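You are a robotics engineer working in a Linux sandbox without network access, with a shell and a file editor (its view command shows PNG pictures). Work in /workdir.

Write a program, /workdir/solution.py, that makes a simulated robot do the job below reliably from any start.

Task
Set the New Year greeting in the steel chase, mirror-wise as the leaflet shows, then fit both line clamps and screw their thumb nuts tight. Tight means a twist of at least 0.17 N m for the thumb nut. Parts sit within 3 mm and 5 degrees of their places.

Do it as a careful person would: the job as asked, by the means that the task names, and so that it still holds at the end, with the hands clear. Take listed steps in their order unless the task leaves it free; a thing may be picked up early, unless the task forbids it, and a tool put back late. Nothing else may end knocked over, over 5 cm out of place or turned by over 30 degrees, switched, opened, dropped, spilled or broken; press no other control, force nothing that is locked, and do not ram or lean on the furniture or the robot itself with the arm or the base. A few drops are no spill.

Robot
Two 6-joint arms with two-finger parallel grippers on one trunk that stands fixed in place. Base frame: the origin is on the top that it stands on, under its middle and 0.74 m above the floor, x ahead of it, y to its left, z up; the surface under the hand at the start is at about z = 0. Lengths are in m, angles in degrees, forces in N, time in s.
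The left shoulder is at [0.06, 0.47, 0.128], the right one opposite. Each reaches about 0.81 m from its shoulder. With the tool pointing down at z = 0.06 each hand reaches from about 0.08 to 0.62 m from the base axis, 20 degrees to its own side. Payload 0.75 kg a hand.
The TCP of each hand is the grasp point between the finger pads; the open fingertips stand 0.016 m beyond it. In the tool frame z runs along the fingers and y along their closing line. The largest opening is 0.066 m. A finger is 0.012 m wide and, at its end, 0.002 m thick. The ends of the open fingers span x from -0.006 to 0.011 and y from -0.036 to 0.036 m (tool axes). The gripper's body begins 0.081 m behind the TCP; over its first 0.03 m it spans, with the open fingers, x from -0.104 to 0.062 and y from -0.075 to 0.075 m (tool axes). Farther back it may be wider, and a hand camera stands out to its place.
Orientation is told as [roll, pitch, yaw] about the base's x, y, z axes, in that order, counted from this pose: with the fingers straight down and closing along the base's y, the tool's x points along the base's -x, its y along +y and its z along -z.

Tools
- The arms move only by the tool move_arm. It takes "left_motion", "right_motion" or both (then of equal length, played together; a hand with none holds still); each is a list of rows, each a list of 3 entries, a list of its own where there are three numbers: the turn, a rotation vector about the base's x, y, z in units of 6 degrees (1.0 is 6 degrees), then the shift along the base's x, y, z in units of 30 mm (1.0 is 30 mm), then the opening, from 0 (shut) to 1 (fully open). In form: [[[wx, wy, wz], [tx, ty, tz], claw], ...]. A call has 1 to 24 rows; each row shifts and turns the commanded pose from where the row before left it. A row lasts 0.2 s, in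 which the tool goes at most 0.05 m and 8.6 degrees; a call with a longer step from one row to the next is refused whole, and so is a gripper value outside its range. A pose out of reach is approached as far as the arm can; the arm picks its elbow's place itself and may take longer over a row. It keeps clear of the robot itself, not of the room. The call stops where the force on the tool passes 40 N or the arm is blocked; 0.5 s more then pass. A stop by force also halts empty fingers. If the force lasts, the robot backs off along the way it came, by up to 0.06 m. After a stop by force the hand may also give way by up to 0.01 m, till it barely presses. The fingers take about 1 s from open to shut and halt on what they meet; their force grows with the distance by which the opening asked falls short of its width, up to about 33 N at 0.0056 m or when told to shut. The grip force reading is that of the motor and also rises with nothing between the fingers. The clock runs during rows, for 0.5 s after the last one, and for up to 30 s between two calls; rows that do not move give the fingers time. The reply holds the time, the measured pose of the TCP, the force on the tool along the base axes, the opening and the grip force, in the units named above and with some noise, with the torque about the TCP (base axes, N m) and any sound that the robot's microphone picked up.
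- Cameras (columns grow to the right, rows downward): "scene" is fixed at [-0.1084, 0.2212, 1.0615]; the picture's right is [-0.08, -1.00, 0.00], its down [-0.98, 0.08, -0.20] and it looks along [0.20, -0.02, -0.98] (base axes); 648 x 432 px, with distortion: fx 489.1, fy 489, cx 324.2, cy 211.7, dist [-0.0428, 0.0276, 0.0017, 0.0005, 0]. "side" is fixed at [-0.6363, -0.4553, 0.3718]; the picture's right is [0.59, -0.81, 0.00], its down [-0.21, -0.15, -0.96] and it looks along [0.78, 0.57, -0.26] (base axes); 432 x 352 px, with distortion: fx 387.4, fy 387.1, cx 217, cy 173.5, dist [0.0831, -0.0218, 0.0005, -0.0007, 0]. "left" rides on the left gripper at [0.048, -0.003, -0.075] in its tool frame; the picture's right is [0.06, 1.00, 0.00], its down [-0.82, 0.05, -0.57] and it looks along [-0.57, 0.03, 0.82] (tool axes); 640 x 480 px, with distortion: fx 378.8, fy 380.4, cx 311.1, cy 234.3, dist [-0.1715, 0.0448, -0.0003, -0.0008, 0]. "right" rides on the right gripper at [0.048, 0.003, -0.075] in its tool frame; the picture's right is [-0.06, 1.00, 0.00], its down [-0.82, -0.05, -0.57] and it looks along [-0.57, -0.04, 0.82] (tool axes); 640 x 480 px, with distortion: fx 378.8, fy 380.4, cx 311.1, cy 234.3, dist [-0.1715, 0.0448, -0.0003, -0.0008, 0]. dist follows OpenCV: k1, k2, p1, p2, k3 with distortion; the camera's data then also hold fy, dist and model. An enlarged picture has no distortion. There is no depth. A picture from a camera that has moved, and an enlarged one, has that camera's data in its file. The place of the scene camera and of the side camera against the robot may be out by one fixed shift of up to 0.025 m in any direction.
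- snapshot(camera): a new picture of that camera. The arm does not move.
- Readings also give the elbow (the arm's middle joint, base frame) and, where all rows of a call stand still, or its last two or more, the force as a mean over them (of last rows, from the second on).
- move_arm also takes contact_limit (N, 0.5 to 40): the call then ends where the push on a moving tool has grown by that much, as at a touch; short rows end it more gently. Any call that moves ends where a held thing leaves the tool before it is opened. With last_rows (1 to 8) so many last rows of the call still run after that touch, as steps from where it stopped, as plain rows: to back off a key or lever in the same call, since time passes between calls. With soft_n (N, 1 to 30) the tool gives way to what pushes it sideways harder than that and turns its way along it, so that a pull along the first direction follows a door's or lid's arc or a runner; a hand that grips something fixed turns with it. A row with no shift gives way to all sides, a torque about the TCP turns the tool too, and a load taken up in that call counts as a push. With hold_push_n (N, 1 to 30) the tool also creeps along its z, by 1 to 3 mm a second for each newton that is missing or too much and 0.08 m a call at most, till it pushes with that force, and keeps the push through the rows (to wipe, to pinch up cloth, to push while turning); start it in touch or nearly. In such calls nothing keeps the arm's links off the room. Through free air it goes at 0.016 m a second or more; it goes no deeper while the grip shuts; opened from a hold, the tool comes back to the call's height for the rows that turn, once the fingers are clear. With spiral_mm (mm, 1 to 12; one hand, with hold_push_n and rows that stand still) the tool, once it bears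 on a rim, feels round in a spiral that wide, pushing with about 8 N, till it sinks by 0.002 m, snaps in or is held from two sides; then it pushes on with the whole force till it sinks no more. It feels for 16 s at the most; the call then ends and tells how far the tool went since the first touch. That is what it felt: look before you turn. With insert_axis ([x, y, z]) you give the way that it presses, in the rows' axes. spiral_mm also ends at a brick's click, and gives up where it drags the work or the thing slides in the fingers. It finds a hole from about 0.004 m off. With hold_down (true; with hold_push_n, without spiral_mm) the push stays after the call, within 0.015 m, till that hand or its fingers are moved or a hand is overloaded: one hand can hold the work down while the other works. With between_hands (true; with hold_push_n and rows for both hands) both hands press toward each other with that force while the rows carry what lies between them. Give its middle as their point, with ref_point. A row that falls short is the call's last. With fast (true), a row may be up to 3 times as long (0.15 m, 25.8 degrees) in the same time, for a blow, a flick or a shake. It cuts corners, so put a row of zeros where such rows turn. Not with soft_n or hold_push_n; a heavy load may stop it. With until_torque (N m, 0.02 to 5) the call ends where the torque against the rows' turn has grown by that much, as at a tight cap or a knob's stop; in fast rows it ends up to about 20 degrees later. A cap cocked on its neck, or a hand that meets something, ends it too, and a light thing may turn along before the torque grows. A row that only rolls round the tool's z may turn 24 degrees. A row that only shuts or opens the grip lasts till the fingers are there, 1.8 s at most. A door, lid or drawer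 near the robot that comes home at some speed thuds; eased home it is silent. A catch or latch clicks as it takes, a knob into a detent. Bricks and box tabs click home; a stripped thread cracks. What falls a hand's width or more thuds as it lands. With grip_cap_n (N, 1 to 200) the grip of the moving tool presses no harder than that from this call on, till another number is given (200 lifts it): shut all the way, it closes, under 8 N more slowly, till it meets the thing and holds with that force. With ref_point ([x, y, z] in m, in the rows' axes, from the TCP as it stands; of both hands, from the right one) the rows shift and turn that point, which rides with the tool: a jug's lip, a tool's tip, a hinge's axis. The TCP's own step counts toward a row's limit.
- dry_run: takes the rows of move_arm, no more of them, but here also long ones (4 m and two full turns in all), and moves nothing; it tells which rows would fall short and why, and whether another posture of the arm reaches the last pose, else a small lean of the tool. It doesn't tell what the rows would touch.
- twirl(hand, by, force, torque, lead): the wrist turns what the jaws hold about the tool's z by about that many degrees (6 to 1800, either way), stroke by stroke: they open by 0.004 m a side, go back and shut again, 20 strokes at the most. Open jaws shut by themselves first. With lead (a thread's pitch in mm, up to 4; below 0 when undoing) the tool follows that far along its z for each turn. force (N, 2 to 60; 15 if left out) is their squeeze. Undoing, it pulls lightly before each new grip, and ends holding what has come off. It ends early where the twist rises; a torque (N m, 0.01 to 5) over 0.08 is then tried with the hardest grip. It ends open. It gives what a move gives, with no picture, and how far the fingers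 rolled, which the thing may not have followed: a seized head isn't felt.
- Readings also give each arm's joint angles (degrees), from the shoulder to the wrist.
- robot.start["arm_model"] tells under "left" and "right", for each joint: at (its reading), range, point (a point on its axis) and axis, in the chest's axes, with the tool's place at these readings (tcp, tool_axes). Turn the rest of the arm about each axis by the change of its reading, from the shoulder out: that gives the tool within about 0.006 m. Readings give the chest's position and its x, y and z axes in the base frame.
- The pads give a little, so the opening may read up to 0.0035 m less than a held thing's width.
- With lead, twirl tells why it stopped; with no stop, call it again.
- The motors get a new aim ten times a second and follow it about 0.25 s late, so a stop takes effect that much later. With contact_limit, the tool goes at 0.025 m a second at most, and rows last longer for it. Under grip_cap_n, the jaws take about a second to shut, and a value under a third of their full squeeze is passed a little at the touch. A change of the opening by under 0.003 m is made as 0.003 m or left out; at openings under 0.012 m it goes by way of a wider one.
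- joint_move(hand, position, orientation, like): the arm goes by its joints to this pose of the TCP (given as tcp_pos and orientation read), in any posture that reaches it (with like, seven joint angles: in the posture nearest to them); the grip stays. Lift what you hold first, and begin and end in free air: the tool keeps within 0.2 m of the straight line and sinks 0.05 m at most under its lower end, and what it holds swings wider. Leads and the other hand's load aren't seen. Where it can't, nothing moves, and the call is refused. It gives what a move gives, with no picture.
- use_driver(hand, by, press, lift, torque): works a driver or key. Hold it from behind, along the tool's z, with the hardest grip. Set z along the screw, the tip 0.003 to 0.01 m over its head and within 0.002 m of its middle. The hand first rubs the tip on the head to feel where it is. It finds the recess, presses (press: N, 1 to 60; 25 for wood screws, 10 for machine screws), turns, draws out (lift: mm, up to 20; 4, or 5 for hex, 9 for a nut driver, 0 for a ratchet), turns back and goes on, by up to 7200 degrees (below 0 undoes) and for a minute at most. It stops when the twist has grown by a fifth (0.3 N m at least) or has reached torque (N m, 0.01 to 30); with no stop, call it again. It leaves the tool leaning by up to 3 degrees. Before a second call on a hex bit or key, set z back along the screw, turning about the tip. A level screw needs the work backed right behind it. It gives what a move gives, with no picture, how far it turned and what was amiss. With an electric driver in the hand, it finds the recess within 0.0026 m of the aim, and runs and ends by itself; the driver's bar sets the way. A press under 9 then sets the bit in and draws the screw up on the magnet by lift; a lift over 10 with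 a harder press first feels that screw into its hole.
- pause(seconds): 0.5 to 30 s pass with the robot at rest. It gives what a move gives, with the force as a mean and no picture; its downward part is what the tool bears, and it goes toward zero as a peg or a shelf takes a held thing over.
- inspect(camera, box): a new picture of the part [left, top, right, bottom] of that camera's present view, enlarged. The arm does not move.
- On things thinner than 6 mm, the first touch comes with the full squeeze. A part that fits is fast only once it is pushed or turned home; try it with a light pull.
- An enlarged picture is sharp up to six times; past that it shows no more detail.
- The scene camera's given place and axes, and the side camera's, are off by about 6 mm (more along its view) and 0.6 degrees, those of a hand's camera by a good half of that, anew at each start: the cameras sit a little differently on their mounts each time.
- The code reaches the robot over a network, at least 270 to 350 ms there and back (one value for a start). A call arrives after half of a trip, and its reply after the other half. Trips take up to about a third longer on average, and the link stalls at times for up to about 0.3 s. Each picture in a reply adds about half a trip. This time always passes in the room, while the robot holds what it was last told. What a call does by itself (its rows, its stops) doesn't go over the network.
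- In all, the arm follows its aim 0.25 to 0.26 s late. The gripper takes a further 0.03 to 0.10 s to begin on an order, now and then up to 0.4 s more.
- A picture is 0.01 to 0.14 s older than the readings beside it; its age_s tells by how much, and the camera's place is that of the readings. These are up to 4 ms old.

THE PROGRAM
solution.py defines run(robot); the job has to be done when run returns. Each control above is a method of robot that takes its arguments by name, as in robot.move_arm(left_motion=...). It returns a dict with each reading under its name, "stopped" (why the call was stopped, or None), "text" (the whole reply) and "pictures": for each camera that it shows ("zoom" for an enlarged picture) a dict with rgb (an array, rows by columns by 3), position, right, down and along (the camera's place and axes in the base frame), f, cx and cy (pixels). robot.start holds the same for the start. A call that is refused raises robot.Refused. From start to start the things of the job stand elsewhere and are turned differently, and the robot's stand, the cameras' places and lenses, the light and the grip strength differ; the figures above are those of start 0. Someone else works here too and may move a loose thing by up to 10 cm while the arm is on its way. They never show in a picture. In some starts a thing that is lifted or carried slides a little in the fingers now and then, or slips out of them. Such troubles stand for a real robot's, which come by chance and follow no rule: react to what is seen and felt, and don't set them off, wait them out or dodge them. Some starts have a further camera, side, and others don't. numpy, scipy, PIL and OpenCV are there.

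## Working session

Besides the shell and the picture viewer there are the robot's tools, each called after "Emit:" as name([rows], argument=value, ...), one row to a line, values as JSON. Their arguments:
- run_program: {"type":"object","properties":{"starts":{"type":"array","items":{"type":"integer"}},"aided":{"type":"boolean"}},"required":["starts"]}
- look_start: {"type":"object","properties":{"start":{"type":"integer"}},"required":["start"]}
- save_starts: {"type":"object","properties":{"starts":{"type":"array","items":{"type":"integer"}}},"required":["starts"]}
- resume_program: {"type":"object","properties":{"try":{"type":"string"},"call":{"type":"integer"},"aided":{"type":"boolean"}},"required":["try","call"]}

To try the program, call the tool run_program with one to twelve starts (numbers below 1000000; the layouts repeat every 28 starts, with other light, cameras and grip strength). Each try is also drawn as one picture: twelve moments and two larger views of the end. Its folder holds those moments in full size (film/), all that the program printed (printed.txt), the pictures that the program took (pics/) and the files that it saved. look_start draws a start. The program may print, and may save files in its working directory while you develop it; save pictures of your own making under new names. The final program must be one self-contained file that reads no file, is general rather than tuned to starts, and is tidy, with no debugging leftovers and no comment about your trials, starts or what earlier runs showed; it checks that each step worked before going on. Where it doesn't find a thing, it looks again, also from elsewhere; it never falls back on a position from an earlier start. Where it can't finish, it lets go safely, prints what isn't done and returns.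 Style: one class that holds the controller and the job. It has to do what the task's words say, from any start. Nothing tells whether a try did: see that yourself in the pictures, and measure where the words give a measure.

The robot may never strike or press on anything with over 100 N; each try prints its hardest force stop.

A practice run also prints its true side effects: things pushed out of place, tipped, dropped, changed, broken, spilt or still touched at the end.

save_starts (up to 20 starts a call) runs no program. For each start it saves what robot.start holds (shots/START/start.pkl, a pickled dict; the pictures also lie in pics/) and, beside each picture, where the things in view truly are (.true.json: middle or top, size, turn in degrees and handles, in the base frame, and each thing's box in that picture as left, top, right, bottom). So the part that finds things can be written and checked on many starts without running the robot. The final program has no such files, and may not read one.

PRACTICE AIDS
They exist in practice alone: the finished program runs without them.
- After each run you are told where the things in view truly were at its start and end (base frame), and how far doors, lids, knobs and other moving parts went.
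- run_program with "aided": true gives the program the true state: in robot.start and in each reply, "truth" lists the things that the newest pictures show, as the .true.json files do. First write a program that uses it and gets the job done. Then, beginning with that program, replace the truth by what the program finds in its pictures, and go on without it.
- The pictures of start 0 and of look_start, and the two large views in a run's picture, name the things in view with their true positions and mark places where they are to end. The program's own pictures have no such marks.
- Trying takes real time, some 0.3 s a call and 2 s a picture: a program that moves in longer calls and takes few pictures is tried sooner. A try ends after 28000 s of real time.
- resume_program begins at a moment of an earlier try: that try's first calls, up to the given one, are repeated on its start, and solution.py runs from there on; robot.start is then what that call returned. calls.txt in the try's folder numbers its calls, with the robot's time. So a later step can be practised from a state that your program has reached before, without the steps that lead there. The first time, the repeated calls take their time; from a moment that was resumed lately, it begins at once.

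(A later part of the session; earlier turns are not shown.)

Emit:
run_program(starts=[1118,1045,1046,1048,1050,1051,1052,1053], aided=true)

```text
start 1118: the program ran to its end; ended at 995 s after 613 calls; force stops 0; side effects: none; picture: runs/043_start1118/film.png
truly, at the start (base frame, m): steel type chase middle [0.367, 0.065, 0.015], turned 95.0 degrees; blank spacer middle [0.312, 0.313, 0.017], turned 75.0 degrees; letter h type middle [0.389, -0.266, 0.019], turned 112.0 degrees; letter a type middle [0.463, -0.181, 0.019], turned 112.0 degrees; letter p type middle [0.36, 0.3, 0.019], turned 75.0 degrees; letter p type middle [0.528, -0.21, 0.019], turned 112.0 degrees; letter y type middle [0.397, -0.151, 0.019], turned 112.0 degrees; blank spacer middle [0.49, -0.114, 0.017], turned 112.0 degrees; line clamp middle [0.361, -0.196, 0.013], turned 112.0 degrees; star type middle [0.374, 0.35, 0.019], turned 75.0 degrees; figure two type middle [0.325, 0.363, 0.019], turned 75.0 degrees; figure nought type middle [0.435, 0.388, 0.019], turned 75.0 degrees; figure two type middle [0.509, -0.162, 0.019], turned 112.0 degrees; figure seven type middle [0.409, 0.287, 0.019], turned 75.0 degrees; star type middle [0.482, -0.229, 0.019], turned 112.0 degrees; line clamp middle [0.271, 0.352, 0.013], turned 75.0 degrees
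truly, at the end (base frame, m): steel type chase middle [0.367, 0.065, 0.015], turned 95.0 degrees; blank spacer middle [0.342, 0.11, 0.018], turned -85.0 degrees; letter h type middle [0.344, 0.096, 0.02], turned 95.0 degrees; letter a type middle [0.345, 0.079, 0.02], turned 95.0 degrees; letter p type middle [0.347, 0.063, 0.02], turned 95.0 degrees; letter p type middle [0.348, 0.049, 0.02], turned 95.0 degrees; letter y type middle [0.35, 0.028, 0.016], turned -67.0 degrees; blank spacer middle [0.399, -0.147, 0.016], turned -135.0 degrees; line clamp middle [0.361, -0.196, 0.013], turned 112.0 degrees; star type middle [0.374, 0.35, 0.019], turned 75.0 degrees; figure two type middle [0.325, 0.363, 0.019], turned 75.0 degrees; figure nought type middle [0.435, 0.388, 0.019], turned 75.0 degrees; figure two type middle [0.509, -0.162, 0.019], turned 112.0 degrees; figure seven type middle [0.409, 0.287, 0.019], turned 75.0 degrees; star type middle [0.482, -0.229, 0.019], turned 112.0 degrees; line clamp middle [0.271, 0.352, 0.013], turned 75.0 degrees
Stopped (the space does not go in). Not done: space of the line HAPPY, star of the line 2027, 7 of the line 2027, 2 of the line 2027, 0 of the line 2027, 2 of the line 2027, star of the line 2027, clamp of the line HAPPY, clamp of the line 2027, nut of the line HAPPY, nut of the line 2027
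worst [318.7 180.  180. ]
cpu 90 setbacks 15 ['466:the space does not go in', '476:the space does not go in', '486:the space does not go in', '500:the space needs a new grip', '524:the space does not go in', '534:the space does not go in', '544:the space does not go in', '558:the space needs a new grip']

start 1045: the program ran to its end; ended at 1258 s after 899 calls; force stops 0; side effects: none; picture: runs/043_start1045/film.png
truly, at the start (base frame, m): steel type chase middle [0.159, 0.067, 0.015], turned -124.0 degrees; blank spacer middle [0.247, -0.156, 0.017], turned -95.0 degrees; letter h type middle [0.327, 0.371, 0.019], turned -90.0 degrees; letter a type middle [0.226, 0.319, 0.019], turned -90.0 degrees; letter p type middle [0.197, -0.151, 0.019], turned -95.0 degrees; letter p type middle [0.177, 0.371, 0.019], turned -90.0 degrees; letter y type middle [0.276, 0.267, 0.019], turned -90.0 degrees; blank spacer middle [0.176, 0.267, 0.017], turned -90.0 degrees; line clamp middle [0.326, 0.296, 0.013], turned -90.0 degrees; star type middle [0.193, -0.203, 0.019], turned -95.0 degrees; figure two type middle [0.243, -0.207, 0.019], turned -95.0 degrees; figure nought type middle [0.138, -0.25, 0.019], turned -95.0 degrees; figure two type middle [0.176, 0.319, 0.019], turned -90.0 degrees; figure seven type middle [0.148, -0.147, 0.019], turned -95.0 degrees; star type middle [0.227, 0.371, 0.019], turned -90.0 degrees; line clamp middle [0.295, -0.188, 0.013], turned -95.0 degrees
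truly, at the end (base frame, m): steel type chase middle [0.159, 0.067, 0.015], turned -124.0 degrees; blank spacer middle [0.201, 0.092, 0.018], turned 56.0 degrees; letter h type middle [0.158, 0.029, 0.02], turned -124.0 degrees; letter a type middle [0.167, 0.043, 0.02], turned -124.0 degrees; letter p type middle [0.176, 0.056, 0.02], turned -124.0 degrees; letter p type middle [0.185, 0.068, 0.02], turned -124.0 degrees; letter y type middle [0.193, 0.081, 0.02], turned -125.0 degrees; blank spacer middle [0.15, 0.017, 0.018], turned 56.0 degrees; line clamp middle [0.218, 0.117, 0.014], turned 56.0 degrees; star type middle [0.12, 0.047, 0.02], turned -124.0 degrees; figure two type middle [0.13, 0.063, 0.02], turned -124.0 degrees; figure nought type middle [0.138, 0.075, 0.02], turned -124.0 degrees; figure two type middle [0.146, 0.086, 0.02], turned -124.0 degrees; figure seven type middle [0.153, 0.097, 0.02], turned -124.0 degrees; star type middle [0.163, 0.112, 0.02], turned -124.0 degrees; line clamp middle [0.1, 0.019, 0.014], turned -124.0 degrees
The greeting is set, both clamps are fitted and both nuts are tight.
worst [  1.4 180.  180. ]
cpu 129 setbacks 6 []

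start 1046: the program ran to its end; ended at 3177 s after 2158 calls; force stops 0; side effects: none; picture: runs/043_start1046/film.png
truly, at the start (base frame, m): steel type chase middle [0.129, 0.009, 0.015], turned -80.0 degrees; blank spacer middle [0.2, -0.188, 0.017], turned -103.0 degrees; letter h type middle [0.185, 0.326, 0.019], turned -90.0 degrees; letter a type middle [0.085, 0.274, 0.019], turned -90.0 degrees; letter p type middle [0.151, -0.177, 0.019], turned -103.0 degrees; letter p type middle [0.035, 0.326, 0.019], turned -90.0 degrees; letter y type middle [0.135, 0.222, 0.019], turned -90.0 degrees; blank spacer middle [0.035, 0.222, 0.017], turned -90.0 degrees; line clamp middle [0.185, 0.251, 0.013], turned -90.0 degrees; star type middle [0.139, -0.227, 0.019], turned -103.0 degrees; figure two type middle [0.188, -0.239, 0.019], turned -103.0 degrees; figure nought type middle [0.078, -0.267, 0.019], turned -103.0 degrees; figure two type middle [0.035, 0.274, 0.019], turned -90.0 degrees; figure seven type middle [0.102, -0.165, 0.019], turned -103.0 degrees; star type middle [0.085, 0.326, 0.019], turned -90.0 degrees; line clamp middle [0.242, -0.227, 0.013], turned -103.0 degrees
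truly, at the end (base frame, m): steel type chase middle [0.129, 0.009, 0.015], turned -80.0 degrees; blank spacer middle [0.158, -0.033, 0.018], turned -80.0 degrees; letter h type middle [0.156, -0.019, 0.02], turned -80.0 degrees; letter a type middle [0.153, -0.002, 0.02], turned -80.0 degrees; letter p type middle [0.15, 0.013, 0.02], turned -80.0 degrees; letter p type middle [0.148, 0.028, 0.02], turned -80.0 degrees; letter y type middle [0.145, 0.043, 0.02], turned -80.0 degrees; blank spacer middle [0.142, 0.057, 0.018], turned -80.0 degrees; line clamp middle [0.138, 0.085, 0.014], turned 100.0 degrees; star type middle [0.102, 0.045, 0.02], turned -80.0 degrees; figure two type middle [0.107, 0.014, 0.02], turned -80.0 degrees; figure nought type middle [0.11, 0.0, 0.02], turned -80.0 degrees; figure two type middle [0.112, -0.013, 0.02], turned -80.0 degrees; figure seven type middle [0.105, 0.027, 0.02], turned -80.0 degrees; star type middle [0.115, -0.032, 0.02], turned -80.0 degrees; line clamp middle [0.121, -0.066, 0.014], turned -80.0 degrees
Stopped (not to be found: nut). Not done: nut of the line HAPPY, nut of the line 2027
worst [1.4 0.  0. ]
cpu 704 setbacks 10 ['853:the left arm does not get there', '856:the left arm does not get there', '1180:the left arm does not get there', '1397:not to be found: nut', '2154:not to be found: nut', '2154:not to be found: nut']

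start 1048: the program ran to its end; ended at 1229 s after 880 calls; force stops 0; side effects: none; picture: runs/043_start1048/film.png
truly, at the start (base frame, m): steel type chase middle [0.179, 0.03, 0.015], turned -70.0 degrees; blank spacer middle [0.161, -0.166, 0.017], turned -63.0 degrees; letter h type middle [0.192, 0.346, 0.019], turned -75.0 degrees; letter a type middle [0.11, 0.269, 0.019], turned -75.0 degrees; letter p type middle [0.116, -0.188, 0.019], turned -63.0 degrees; letter p type middle [0.048, 0.306, 0.019], turned -75.0 degrees; letter y type middle [0.172, 0.232, 0.019], turned -75.0 degrees; blank spacer middle [0.075, 0.206, 0.017], turned -75.0 degrees; line clamp middle [0.212, 0.274, 0.013], turned -75.0 degrees; star type middle [0.139, -0.235, 0.019], turned -63.0 degrees; figure two type middle [0.184, -0.212, 0.019], turned -63.0 degrees; figure nought type middle [0.118, -0.303, 0.019], turned -63.0 degrees; figure two type middle [0.062, 0.256, 0.019], turned -75.0 degrees; figure seven type middle [0.071, -0.211, 0.019], turned -63.0 degrees; star type middle [0.096, 0.319, 0.019], turned -75.0 degrees; line clamp middle [0.218, -0.168, 0.013], turned -63.0 degrees
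truly, at the end (base frame, m): steel type chase middle [0.179, 0.03, 0.015], turned -70.0 degrees; blank spacer middle [0.183, 0.08, 0.018], turned -70.0 degrees; letter h type middle [0.21, 0.007, 0.02], turned -70.0 degrees; letter a type middle [0.203, 0.023, 0.02], turned -70.0 degrees; letter p type middle [0.193, 0.052, 0.02], turned -70.0 degrees; letter p type middle [0.198, 0.038, 0.02], turned -70.0 degrees; letter y type middle [0.188, 0.066, 0.02], turned -70.0 degrees; blank spacer middle [0.214, -0.006, 0.018], turned -70.0 degrees; line clamp middle [0.173, 0.106, 0.014], turned 110.0 degrees; star type middle [0.145, 0.06, 0.02], turned -70.0 degrees; figure two type middle [0.156, 0.031, 0.02], turned -70.0 degrees; figure nought type middle [0.161, 0.018, 0.02], turned -70.0 degrees; figure two type middle [0.166, 0.005, 0.02], turned -70.0 degrees; figure seven type middle [0.151, 0.044, 0.02], turned -70.0 degrees; star type middle [0.172, -0.012, 0.02], turned -70.0 degrees; line clamp middle [0.184, -0.046, 0.014], turned -70.0 degrees
The greeting is set, both clamps are fitted and both nuts are tight.
worst [1.6 0.  0. ]
cpu 134 setbacks 5 []

start 1050: the program ran to its end; ended at 3004 s after 1766 calls; force stops 0; side effects: none; picture: runs/043_start1050/film.png
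truly, at the start (base frame, m): steel type chase middle [0.17, 0.002, 0.015], turned -97.0 degrees; blank spacer middle [0.15, -0.191, 0.017], turned -79.0 degrees; letter h type middle [0.311, 0.296, 0.019], turned -98.0 degrees; letter a type middle [0.204, 0.259, 0.019], turned -98.0 degrees; letter p type middle [0.101, -0.2, 0.019], turned -79.0 degrees; letter p type middle [0.162, 0.318, 0.019], turned -98.0 degrees; letter y type middle [0.246, 0.201, 0.019], turned -98.0 degrees; blank spacer middle [0.147, 0.215, 0.017], turned -98.0 degrees; line clamp middle [0.3, 0.222, 0.013], turned -98.0 degrees; star type middle [0.111, -0.251, 0.019], turned -79.0 degrees; figure two type middle [0.16, -0.242, 0.019], turned -79.0 degrees; figure nought type middle [0.071, -0.312, 0.019], turned -79.0 degrees; figure two type middle [0.155, 0.267, 0.019], turned -98.0 degrees; figure seven type middle [0.052, -0.21, 0.019], turned -79.0 degrees; star type middle [0.212, 0.311, 0.019], turned -98.0 degrees; line clamp middle [0.204, -0.209, 0.013], turned -79.0 degrees
truly, at the end (base frame, m): steel type chase middle [0.17, 0.002, 0.015], turned -97.0 degrees; blank spacer middle [0.186, -0.047, 0.018], turned -97.0 degrees; letter h type middle [0.187, -0.033, 0.02], turned -97.0 degrees; letter a type middle [0.19, -0.016, 0.02], turned -96.0 degrees; letter p type middle [0.191, 0.0, 0.02], turned -96.0 degrees; letter p type middle [0.193, 0.014, 0.02], turned -95.0 degrees; letter y type middle [0.195, 0.03, 0.02], turned -97.0 degrees; blank spacer middle [0.175, 0.102, 0.021], turned -163.0 degrees; line clamp middle [0.3, 0.222, 0.013], turned -98.0 degrees; star type middle [0.111, -0.251, 0.019], turned -79.0 degrees; figure two type middle [0.16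, -0.242, 0.019], turned -79.0 degrees; figure nought type middle [0.071, -0.312, 0.019], turned -79.0 degrees; figure two type middle [0.155, 0.267, 0.019], turned -98.0 degrees; figure seven type middle [0.052, -0.21, 0.019], turned -79.0 degrees; star type middle [0.212, 0.311, 0.019], turned -98.0 degrees; line clamp middle [0.188, -0.235, 0.013], turned -78.0 degrees
Stopped (not to be found: space). Not done: space of the line HAPPY, star of the line 2027, 7 of the line 2027, 2 of the line 2027, 0 of the line 2027, 2 of the line 2027, star of the line 2027, clamp of the line HAPPY, clamp of the line 2027, nut of the line HAPPY, nut of the line 2027
worst [320.1 179.   90. ]
cpu 814 setbacks 11 ['268:the Y does not go in', '522:the fingers did not take the lump squarely', '684:the left arm does not get there', '687:the left arm does not get there', '1162:not to be found: space', '1186:the fingers did not take the lump squarely', '1330:the right arm does not get there', '1762:not to be found: space']

start 1051: the program ran to its end; ended at 3284 s after 2063 calls; force stops 0; side effects: none; picture: runs/043_start1051/film.png
truly, at the start (base frame, m): steel type chase middle [0.251, 0.031, 0.015], turned -81.0 degrees; blank spacer middle [0.25, -0.159, 0.017], turned -65.0 degrees; letter h type middle [0.295, 0.384, 0.019], turned -73.0 degrees; letter a type middle [0.214, 0.305, 0.019], turned -73.0 degrees; letter p type middle [0.205, -0.18, 0.019], turned -65.0 degrees; letter p type middle [0.151, 0.34, 0.019], turned -73.0 degrees; letter y type middle [0.278, 0.27, 0.019], turned -73.0 degrees; blank spacer middle [0.182, 0.24, 0.017], turned -73.0 degrees; line clamp middle [0.317, 0.313, 0.013], turned -73.0 degrees; star type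 middle [0.226, -0.227, 0.019], turned -65.0 degrees; figure two type middle [0.272, -0.206, 0.019], turned -65.0 degrees; figure nought type middle [0.203, -0.295, 0.019], turned -65.0 degrees; figure two type middle [0.167, 0.29, 0.019], turned -73.0 degrees; figure seven type middle [0.159, -0.201, 0.019], turned -65.0 degrees; star type middle [0.199, 0.355, 0.019], turned -73.0 degrees; line clamp middle [0.307, -0.163, 0.013], turned -65.0 degrees
truly, at the end (base frame, m): steel type chase middle [0.251, 0.031, 0.015], turned -81.0 degrees; blank spacer middle [0.278, -0.012, 0.018], turned -81.0 degrees; letter h type middle [0.277, 0.002, 0.02], turned -82.0 degrees; letter a type middle [0.274, 0.019, 0.02], turned -81.0 degrees; letter p type middle [0.269, 0.049, 0.02], turned -81.0 degrees; letter p type middle [0.271, 0.035, 0.02], turned -81.0 degrees; letter y type middle [0.267, 0.065, 0.02], turned -81.0 degrees; blank spacer middle [0.265, 0.078, 0.018], turned -81.0 degrees; line clamp middle [0.261, 0.106, 0.014], turned 98.0 degrees; star type middle [0.236, -0.009, 0.02], turned -81.0 degrees; figure two type middle [0.233, 0.009, 0.02], turned -81.0 degrees; figure nought type middle [0.231, 0.022, 0.02], turned -81.0 degrees; figure two type middle [0.229, 0.036, 0.02], turned -81.0 degrees; figure seven type middle [0.227, 0.049, 0.02], turned -81.0 degrees; star type middle [0.224, 0.067, 0.02], turned -81.0 degrees; line clamp middle [0.241, -0.045, 0.014], turned -81.0 degrees
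Stopped (not to be found: nut). Not done: nut of the line 2027
worst [1.4 1.  0. ]
cpu 767 setbacks 12 ['641:the star is not where it was', '703:the clamp is not where it was', '838:the nut is not where it was', '1445:not to be found: nut', '2059:not to be found: nut', '2059:not to be found: nut']

start 1052: the program ran to its end; ended at 1084 s after 776 calls; force stops 0; side effects: none; picture: runs/043_start1052/film.png
truly, at the start (base frame, m): steel type chase middle [0.255, 0.012, 0.015], turned -93.0 degrees; blank spacer middle [0.263, -0.174, 0.017], turned -84.0 degrees; letter h type middle [0.368, 0.337, 0.019], turned -109.0 degrees; letter a type middle [0.256, 0.321, 0.019], turned -109.0 degrees; letter p type middle [0.213, -0.179, 0.019], turned -84.0 degrees; letter p type middle [0.226, 0.387, 0.019], turned -109.0 degrees; letter y type middle [0.286, 0.256, 0.019], turned -109.0 degrees; blank spacer middle [0.192, 0.289, 0.017], turned -109.0 degrees; line clamp middle [0.343, 0.266, 0.013], turned -109.0 degrees; star type middle [0.219, -0.231, 0.019], turned -84.0 degrees; figure two type middle [0.268, -0.226, 0.019], turned -84.0 degrees; figure nought type middle [0.174, -0.288, 0.019], turned -84.0 degrees; figure two type middle [0.209, 0.338, 0.019], turned -109.0 degrees; figure seven type middle [0.164, -0.184, 0.019], turned -84.0 degrees; star type middle [0.273, 0.37, 0.019], turned -109.0 degrees; line clamp middle [0.316, -0.197, 0.013], turned -84.0 degrees
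truly, at the end (base frame, m): steel type chase middle [0.255, 0.012, 0.015], turned -93.0 degrees; blank spacer middle [0.273, -0.035, 0.018], turned -93.0 degrees; letter h type middle [0.274, -0.022, 0.02], turned -93.0 degrees; letter a type middle [0.275, -0.005, 0.02], turned -93.0 degrees; letter p type middle [0.277, 0.026, 0.02], turned -93.0 degrees; letter p type middle [0.276, 0.011, 0.02], turned -93.0 degrees; letter y type middle [0.277, 0.041, 0.02], turned -93.0 degrees; blank spacer middle [0.278, 0.054, 0.018], turned -93.0 degrees; line clamp middle [0.28, 0.084, 0.014], turned 87.0 degrees; star type middle [0.232, -0.026, 0.02], turned -93.0 degrees; figure two type middle [0.233, -0.007, 0.02], turned -93.0 degrees; figure nought type middle [0.234, 0.007, 0.02], turned -93.0 degrees; figure two type middle [0.234, 0.021, 0.02], turned -95.0 degrees; figure seven type middle [0.235, 0.035, 0.02], turned -94.0 degrees; star type middle [0.236, 0.053, 0.02], turned -94.0 degrees; line clamp middle [0.23, -0.061, 0.014], turned -93.0 degrees
The greeting is set, both clamps are fitted and both nuts are tight.
worst [1.4 2.  0. ]
cpu 123 setbacks 9 ['767:the nut does not sit on its stud']

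start 1053: the program ran to its end; ended at 2994 s after 1785 calls; force stops 0; side effects: none; picture: runs/043_start1053/film.png
truly, at the start (base frame, m): steel type chase middle [0.209, 0.027, 0.015], turned -80.0 degrees; blank spacer middle [0.255, -0.205, 0.017], turned -107.0 degrees; letter h type middle [0.319, 0.352, 0.019], turned -78.0 degrees; letter a type middle [0.233, 0.28, 0.019], turned -78.0 degrees; letter p type middle [0.207, -0.191, 0.019], turned -107.0 degrees; letter p type middle [0.173, 0.321, 0.019], turned -78.0 degrees; letter y type middle [0.292, 0.24, 0.019], turned -78.0 degrees; blank spacer middle [0.195, 0.219, 0.017], turned -78.0 degrees; line clamp middle [0.335, 0.279, 0.013], turned -78.0 degrees; star type middle [0.192, -0.241, 0.019], turned -107.0 degrees; figure two type middle [0.24, -0.255, 0.019], turned -107.0 degrees; figure nought type middle [0.129, -0.276, 0.019], turned -107.0 degrees; figure two type middle [0.184, 0.27, 0.019], turned -78.0 degrees; figure seven type middle [0.159, -0.176, 0.019], turned -107.0 degrees; star type middle [0.222, 0.331, 0.019], turned -78.0 degrees; line clamp middle [0.295, -0.246, 0.013], turned -107.0 degrees
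truly, at the end (base frame, m): steel type chase middle [0.209, 0.027, 0.015], turned -80.0 degrees; blank spacer middle [0.238, -0.015, 0.018], turned 100.0 degrees; letter h type middle [0.235, -0.002, 0.02], turned -80.0 degrees; letter a type middle [0.232, 0.015, 0.02], turned -80.0 degrees; letter p type middle [0.227, 0.045, 0.02], turned -80.0 degrees; letter p type middle [0.229, 0.031, 0.02], turned -80.0 degrees; letter y type middle [0.225, 0.061, 0.02], turned -80.0 degrees; blank spacer middle [0.222, 0.074, 0.018], turned 100.0 degrees; line clamp middle [0.217, 0.103, 0.014], turned 100.0 degrees; star type middle [0.195, -0.014, 0.02], turned -80.0 degrees; figure two type middle [0.192, 0.004, 0.02], turned -80.0 degrees; figure nought type middle [0.189, 0.018, 0.02], turned -81.0 degrees; figure two type middle [0.187, 0.032, 0.02], turned -81.0 degrees; figure seven type middle [0.185, 0.045, 0.02], turned -81.0 degrees; star type middle [0.181, 0.062, 0.02], turned -80.0 degrees; line clamp middle [0.201, -0.049, 0.014], turned -80.0 degrees
Stopped (not to be found: nut). Not done: nut of the line HAPPY, nut of the line 2027
worst [  1.3 180.    0. ]
cpu 721 setbacks 10 ['219:the space lay on its side', '1230:the right arm does not get there', '1254:not to be found: nut', '1466:the right arm does not get there', '1781:not to be found: nut', '1781:not to be found: nut']
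```

```bash
cd /workdir; ls; wc -l src/*.py; cat dev/build.sh; cat src/a_head.py
```

```text
__pycache__
dev
pics
runs
shots
solution.py
src
start0
tmp
  315 src/a_head.py
  623 src/b_core.py
  773 src/c_job.py
    2 src/d_run.py
 1713 total
#!/bin/bash
# build.sh [RUN CALL] : dev build (EXP=file appends an experiment);  build.sh final : clean build
cd /workdir
if [ "$1" = final ]; then cat src/a_head.py src/b_core.py src/c_job.py src/d_run.py > solution.py
else cat src/a_head.py src/b_core.py src/c_job.py dev/tail2.py $EXP > solution.py
  [ -n "$1" ] && sed -i "s/^RESUME=None/RESUME=('$1',$2)/" solution.py; fi
python -m py_compile solution.py
"""Set "HAPPY 2027" mirror-wise in the chase, fit both line clamps and tighten their nuts.

Lengths are in millimetres and poses are 4x4 matrices. A thing's frame lies in the middle of its
foot, x along the line of type and y toward the head of the letter.

One Kalman filter holds the joint offsets of both arms, the seats of the hand cameras and the poses
of all things. It is fed by fitting known outlines to the edges in the hand cameras' pictures.
"""
import re
from collections import namedtuple
from contextlib import suppress
from itertools import product
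from types import SimpleNamespace as Record

import cv2
import numpy as np
from scipy.linalg import block_diag
from scipy.ndimage import binary_fill_holes
from scipy.spatial.transform import Rotation

# The two lines, each from the closed end of its slot; `way` is the side of that end along x.
LINES = (Record(name="HAPPY", y=21.0, way=1, kinds=("space", "H", "A", "P", "P", "Y", "space")),
         Record(name="2027", y=-21.0, way=-1, kinds=("star", "7", "2", "0", "2", "star")))
NUT_TORQUE = 0.17

CHASE_TOP, SLOT_FLOOR, SLOT_HALF, SLOT_END, SLOT_BACK = 16.0, 8.0, 9.5, 51.0, 97.0
STUD_X, STUD_TOP, PITCH = 86.0, 29.0, 1.0
NUT_START, NUT_SEAT = 26.5, 20.0
FELT, DEPTH, RELIEF, CLAMP_HOLE = 7.0, 17.7, 2.2, 12.3
SIZES = {"chase": (210.0, 92.0, CHASE_TOP), "space": (9.8, DEPTH, 19.0),
         "clamp": (45.5, DEPTH, 12.0), "nut": (24.6, 24.6, 8.0)}
WIDTHS = {"H": 17.0, "A": 17.5, "P": 14.3, "Y": 16.2, "star": 22.8, "2": 13.6, "0": 13.9,
          "7": 12.9, "6": 14.7, "R": 15.2, "V": 18.0}
SIZES.update({kind: (width, DEPTH, 23.0) for kind, width in WIDTHS.items()})
PIECES = [kind for kind in SIZES if kind != "chase"]
SIZES["slab"] = SIZES["space"][::-1]  # a space that lies flat
REPEATS = {"H": 180, "0": 180, "space": 180, "slab": 180, "nut": 10}  # degrees after which it looks the same
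GRIP_DEPTHS = {"space": 9.0, "clamp": 6.0, "nut": 6.0, **dict.fromkeys(WIDTHS, 11.0)}

# Outlines of the raised, mirrored faces; the face lies to the left, and "/" begins a counter.
GLYPHS = {
    "H": "-7.1,7.2 -7.1,-7.2 -3.5,-7.2 -3.5,-1 3.5,-1 3.5,-7.2 7.1,-7.2 7.1,7.2 3.5,7.2 3.5,1.5 "
         "-3.5,1.5 -3.5,7.2",
    "A": "-1.9,7.2 -7.35,-7.2 -4.25,-7.2 -2.8,-3.5 2.8,-3.5 4.25,-7.2 7.35,-7.2 1.9,7.2 / "
         "0,4.9 2.1,-1.2 -2.1,-1.2",
    "P": "-4.3,6.2 -5.3,5.1 -5.8,3.4 -5.7,1.4 -4.9,-.4 -3.6,-1.5 -2,-2.1 2.75,-2.1 2.75,-7.2 "
         "5.75,-7.2 5.75,7.2 -1.5,7.2 -3.1,6.9 / "
         "2.75,4.8 2.75,.2 -1,.2 -2.2,.8 -2.8,2.1 -2.7,3.6 -2,4.4 -.8,4.8",
    "Y": "-6.75,7.2 -1.55,-1.3 -1.55,-7.2 1.55,-7.2 1.55,-1.3 6.75,7.2 3.55,7.2 0,1.2 -3.55,7.2",
    "star": "-7.55,1.8 -3.15,-1.8 -4.7,-7.15 0,-4.05 4.7,-7.15 3.15,-1.8 7.55,1.8 1.95,2 0,7.2 "
            "-1.95,2",
    "2": "-3.4,6.5 -4.5,5.5 -5.1,4.2 -5,1.8 -3.7,-.1 .4,-3.2 1.7,-4.8 -5.35,-4.8 -5.35,-7.2 "
         "5.35,-7.2 5.35,-5.2 4.5,-3.7 2.4,-1.6 -1.2,1.4 -2.1,3 -1.7,4.2 -.4,4.9 1.3,4.6 2.2,3 "
         "5.25,3.1 4.7,5.1 3.2,6.6 1.3,7.2 -1.6,7.1",
    "0": "0,7.25 -2.6,6.75 -4.25,5.5 -5.2,3.5 -5.6,0 -5.2,-3.5 -4.15,-5.5 -2.5,-6.75 0,-7.25 "
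         "2.5,-6.75 4.15,-5.5 5.2,-3.5 5.6,0 5.2,3.5 4.25,5.5 2.6,6.75 / "
         "0,5.1 1.3,4.7 2.05,3.4 2.35,0 2.05,-3.4 1.3,-4.6 0,-5 -1.3,-4.6 -2.05,-3.4 -2.35,0 "
         "-2.05,3.4 -1.3,4.7",
    "7": "-5.05,7.2 -5.05,4.9 -2.7,1.2 -1.3,-1.6 -.45,-4.2 -.15,-7.2 2.85,-7.2 2.6,-4.4 1.75,-1.7 "
         ".55,.6 -2.25,4.85 5.05,4.85 5.05,7.2",
    "6": "-2.2,7 -4.4,6 -5.4,4 -2.4,3.6 -1.2,4.9 .9,4.8 2.3,3.2 2.6,.7 -.2,2 -3.8,1.4 -5.7,-.8 "
         "-5.8,-3.8 -3.8,-6.4 -.6,-7.2 3.2,-6.4 5.5,-3.4 5.9,1.4 4.4,5.2 1.6,7 / "
         "-.8,-.1 1.5,-.4 2.4,-2.2 1.8,-4.2 0,-5 -2,-4.2 -2.5,-2",
    "R": "-3.9,6.4 -5.2,4.7 -5.5,2.1 -4.6,.2 -2.6,-1.2 -6.1,-7.2 -3.1,-7.2 .1,-1.7 3.25,-1.7 "
         "3.25,-7.2 6.1,-7.2 6.1,7.2 -1.3,7.2 / -2.5,3.8 -1.1,4.8 3.25,4.8 3.25,.6 -1.3,.6 -2.7,2.1",
    "V": "-7.6,7.2 -1.75,-7.2 1.75,-7.2 7.6,7.2 4.1,7.2 0,-4.6 -4.1,7.2",
}

# What grows toward the inside of an outline, as a mix of red, green and blue; "any" has no sign.
COLOURS = {"light": (.58, .58, .58), "dark": (-.58, -.58, -.58), "red": (1, -.5, -.5),
           "steel": (-.5, -.5, 1), "blue": (-1, 0, 1), "green": (-1, 1, 0), "any": (0, 0, 0)}

# The gripper, in the tool frame. Finger edges: outer, tip, tip and back, for a shut +y finger.
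FULL_OPENING, WRIST = 66.0, 200.0
TIP = np.array([3.5, 0.0, 15.3])
FINGER_EDGES = (((14.2, 15.7, -14), (8.7, 1.6, 15.5)), ((9.5, 0, 15.37), (-1, -.11, 15.2)),
                ((-1, -.11, 15.2), (-11.9, 2.96, -14)))
FINGER_COVER = ((11, -1, 17), (-2, -1, 17), (-26, 4, -40), (-44, 4, -85), (-44, 90, -85), (14, 75, -30),
                (17, 22, -22), (11, 3, 17))
FINGER_HULL = ((-3, 15.3, 4), (4, 15.3, 4), (11, 15.3, 4), (-7, 0, 6), (12, 0, 8), (-13, -15, 10), (15, -15, 16),
               (-22, -30, 16), (22, -30, 22), (-30, -45, 25), (30, -45, 25))  # x, z and thickness
BODY = np.array([(x, y, -81) for x in (-104, 62, -90, 48) for y in range(-75, 76, 10)]
                + [(65, y, -63) for y in range(-20, 21, 10)], float)
DOWN = np.diag([-1.0, 1.0, -1.0, 1.0])
JOINTS = [0, 1, 3, 4, 5, 6]
DEGREE = np.pi / 180
CARRY, HIGH = 75.0, 130.0

# Degrees by which each joint's command has to lead it against gravity and against friction, with the
# wrist 400 mm from the shoulder, and what is added to that for each 150 mm more.
SAG = np.array([(0, 0), (-1.2, -.6), (-.2, .1), (0, 0), (-.05, -.1), (0, 0)])
FRICTION = np.array([(.13, 0), (1, .24), (.4, 0), (.02, 0), (.22, 0), (.1, 0)])

# The points of the table that a survey may have to look at.
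GRID = np.mgrid[-140:660:20, -560:580:20]
TABLE = GRID.reshape(2, -1).T.astype(float)

# What looks like a fallen piece; it is `sure` where its outline cannot be mistaken.
Stray = namedtuple("Stray", "kind pose sides sure")


def shift(x=0.0, y=0.0, z=0.0):
    pose = np.eye(4)
    pose[:3, 3] = x, y, z
    return pose


def step_pose(step):
    """The pose that a shift and a rotation vector stand for."""
    pose = shift(*step[:3])
    pose[:3, :3] = cv2.Rodrigues(np.array(step[3:], float))[0]
    return pose


def pose_step(pose):
    return np.r_[pose[:3, 3], Rotation.from_matrix(pose[:3, :3]).as_rotvec()]


def turn(axis, degrees):
    return step_pose(np.eye(6)[3 + "xyz".index(axis)] * degrees * DEGREE)


def frame(axes, position):
    """A pose from three roughly square axes and a position."""
    left, _, right = np.linalg.svd(np.array(axes, float).T)
    pose = shift(*position)
    pose[:3, :3] = left @ right
    return pose


def invert(pose):
    return np.linalg.inv(pose)


def apply(pose, points):
    return np.asarray(points, float) @ pose[:3, :3].T + pose[:3, 3]


def adjoint(pose):
    axes = pose[:3, :3]
    return np.block([[axes, np.cross(pose[:3, 3], axes.T).T], [np.zeros((3, 3)), axes]])


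def difference(pose, other):
    """The shift and the turn about base axes that lead from `other` to `pose`."""
    return np.r_[pose[:3, 3] - other[:3, 3], pose_step(pose @ invert(other))[3:]]


def displaced(pose, step):
    moved = step_pose(np.r_[0, 0, 0, step[3:]]) @ pose
    moved[:3, 3] = pose[:3, 3] + step[:3]
    return moved


def bearing(vector):
    return np.degrees(np.arctan2(vector[1], vector[0]))


def wrap(degrees):
    return (degrees + 180) % 360 - 180


def distances(points, others):
    """How far each of `points` lies from the nearest of `others`, seen from above."""
    others = np.reshape(others, (-1, 2))
    return np.linalg.norm(np.asarray(points)[..., None, :2] - others, axis=-1).min(-1, initial=1000)


def hand_pose(heading, tilt, tip=TIP):
    """The tool's pose with its tip at the origin; a tilt leans it back, toward its camera."""
    return turn("z", heading) @ turn("y", -tilt) @ DOWN @ shift(*np.negative(tip))


def spread(shifts, degrees):
    return np.r_[np.broadcast_to(shifts, 3), np.broadcast_to(degrees, 3) * DEGREE]


def rectangle(x0, x1, y0, y1):
    return np.array([(x0, y0), (x1, y0), (x1, y1), (x0, y1)], float)


def circle(x, radius):
    angles = np.arange(24) * np.pi / 12
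    return np.c_[x + radius * np.cos(angles), radius * np.sin(angles)]


def box_corners(size):
    foot = rectangle(-size[0] / 2, size[0] / 2, -size[1] / 2, size[1] / 2)
    return np.r_[np.c_[foot, np.zeros(4)], np.c_[foot, np.full(4, size[2])]]


def outline(polygon, z, colour, spacing, weight=1.0, near=1.0):
    """Edge samples round a polygon: point, tangent, colour, weight, and weight on the near side."""
    samples = []
    for start, end in zip(polygon, np.roll(polygon, -1, 0)):
        length = np.linalg.norm(end - start)
        count = max(1, round(length / spacing))
        for part in (np.arange(count) + .5) / count:
            samples.append([*(start + part * (end - start)), z, *((end - start) / length), 0,
                            *COLOURS[colour], weight, weight * near])
    return samples


def make_shape(samples, size):
    samples = np.array(samples)
    return Record(points=samples[:, :3], tangents=samples[:, 3:6], colours=samples[:, 6:9],
                  weights=samples[:, 9], near=samples[:, 10], size=np.array(size))


def glyph_loops(kind):
    return [np.array([corner.split(",") for corner in loop.split()], float) for loop in GLYPHS[kind].split("/")]


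def glyph_picture(kind, offset, half, cell):
    fine = np.zeros((4 * (2 * half + 1),) * 2, np.float32)
    loops = [((loop + offset) / cell + half) * 4 + 1.5 for loop in glyph_loops(kind)]
    cv2.fillPoly(fine, [np.round(loop).astype(np.int32) for loop in loops], 1)
    return cv2.GaussianBlur(cv2.resize(fine, None, fx=.25, fy=.25, interpolation=cv2.INTER_AREA), (0, 0), 1)


def shape_of(kind):
    """The edges by which a thing is known, all in the plane of its top."""
    width, depth, top = SIZES[kind]
    rim = rectangle(-width / 2, width / 2, -depth / 2, depth / 2)
    if kind == "chase":
        samples = outline(rim, top, "steel", 3)
        samples += outline(rectangle(-90, 90, -42.55, -36.5), top, "red", 3)
        for line in LINES:
            ends = sorted((line.way * SLOT_END, -line.way * SLOT_BACK))
            slot = rectangle(*ends, line.y - SLOT_HALF, line.y + SLOT_HALF)
            samples += outline(slot, top, "any", 3, .2)
    elif kind == "clamp":
        samples = outline(rim, top, "blue", 1.5, near=0) + outline(rim, top, "any", 3, .3)
        samples += outline(circle(CLAMP_HOLE, 3.7)[::-1], top, "light", 1, near=.4)
    elif kind == "nut":
        samples = outline(circle(0, width / 2 - .3), top, "any", 1.5, .5)
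        samples += outline(circle(0, 3.3), top, "any", 1, 1.5)
    elif kind in ("space", "slab"):
        samples = outline(rim - .15 * np.sign(rim), top, "any", 1)
    else:
        samples = []
        for polygon in glyph_loops(kind):
            samples += outline(polygon, top, "light", 1.2, near=.15)
        samples += outline(rim, top - RELIEF, "any", 2, .3, near=.3)
    return make_shape(samples, SIZES[kind])


def finger_shape(opening):
    """The edges of both fingertips as the hand's camera sees them against the table."""
    samples = []
    for side in (-1, 1):
        for edge in FINGER_EDGES:
            start, end = (np.array(edge) + (0, opening / 2, 0)) * (1, side, 1)
            tangent = side * (end - start) / np.linalg.norm(end - start)
            samples += [[*(start + part * (end - start)), *tangent, *COLOURS["dark"], 1, 1]
                        for part in np.linspace(.12, .88, 10)]
    return make_shape(samples, (0, 0, 0))


def project(picture, points):
    """Pixels of points that are given in the camera's frame."""
    depth = np.maximum(points[..., 2], 1.0)
    x, y = points[..., 0] / depth, points[..., 1] / depth
    k1, k2, p1, p2, k3 = picture.dist
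    r2 = np.minimum(x * x + y * y, 2.0)
    gain = 1 + r2 * (k1 + r2 * (k2 + r2 * k3))
    return np.stack([x * gain + 2 * p1 * x * y + p2 * (r2 + 2 * x * x),
                     y * gain + p1 * (r2 + 2 * y * y) + 2 * p2 * x * y], -1) * picture.focal + picture.centre


def sample(image, pixels, outside=None):
    grid = pixels.reshape(len(pixels), -1, 2).astype(np.float32)
    border = cv2.BORDER_REPLICATE if outside is None else cv2.BORDER_CONSTANT
    values = cv2.remap(image, grid, None, cv2.INTER_LINEAR, borderMode=border, borderValue=outside or 0)
    return values.reshape(pixels.shape[:-1] + image.shape[2:])


def cover(mask, pixels):
    cv2.fillPoly(mask, [np.round(np.clip(pixels, -3000, 3000)).astype(np.int32)], 0)


def is_felt(colours):
    red, green, blue = np.moveaxis(colours, -1, 0)
    return (green > 1.15 * red + 1) & (green > 1.02 * blue)


def has_colour(kind, colours, cooler):
    """Which colours are those of a kind of piece: blue, brass, or a grey that much cooler than the table."""
    red, green, blue = np.moveaxis(colours + 12, -1, 0)
    if kind == "clamp":
        return (blue > 1.5 * red) & (blue > 1.18 * green)
    if kind in GLYPHS:
        return (blue < .62 * green) & (red > .95 * green)
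    table = (red > .95 * green) & (blue < .9 * red) & (blue > .65 * red)
    warmth = np.median((blue / red)[table]) if table.mean() > .1 else .8
    return (blue > cooler * warmth * red) & (blue < 1.5 * red) & ~is_felt(colours) & (green > 45)


def job_steps():
    """All types, then the clamps, then the nuts, each with its place in the chase."""
    types, clamps, nuts = [], [], []
    for line in LINES:
        edge, before = SLOT_END, None
        for kind in line.kinds:
            edge -= SIZES[kind][0] + .2
            place = shift(line.way * (edge + SIZES[kind][0] / 2), line.y, SLOT_FLOOR)
            types.append(Record(kind=kind, line=line, place=place, before=before, thing=None, done=False))
            before = types[-1]
        stud = shift(-line.way * STUD_X, line.y) @ turn("z", 90 + 90 * line.way)
        for steps, kind, place in ((clamps, "clamp", stud @ shift(-CLAMP_HOLE, 0, SLOT_FLOOR)),
                                   (nuts, "nut", stud @ shift(z=NUT_START))):
            steps.append(Record(kind=kind, line=line, place=place, before=before, thing=None, done=False))
    return types + clamps + nuts
```

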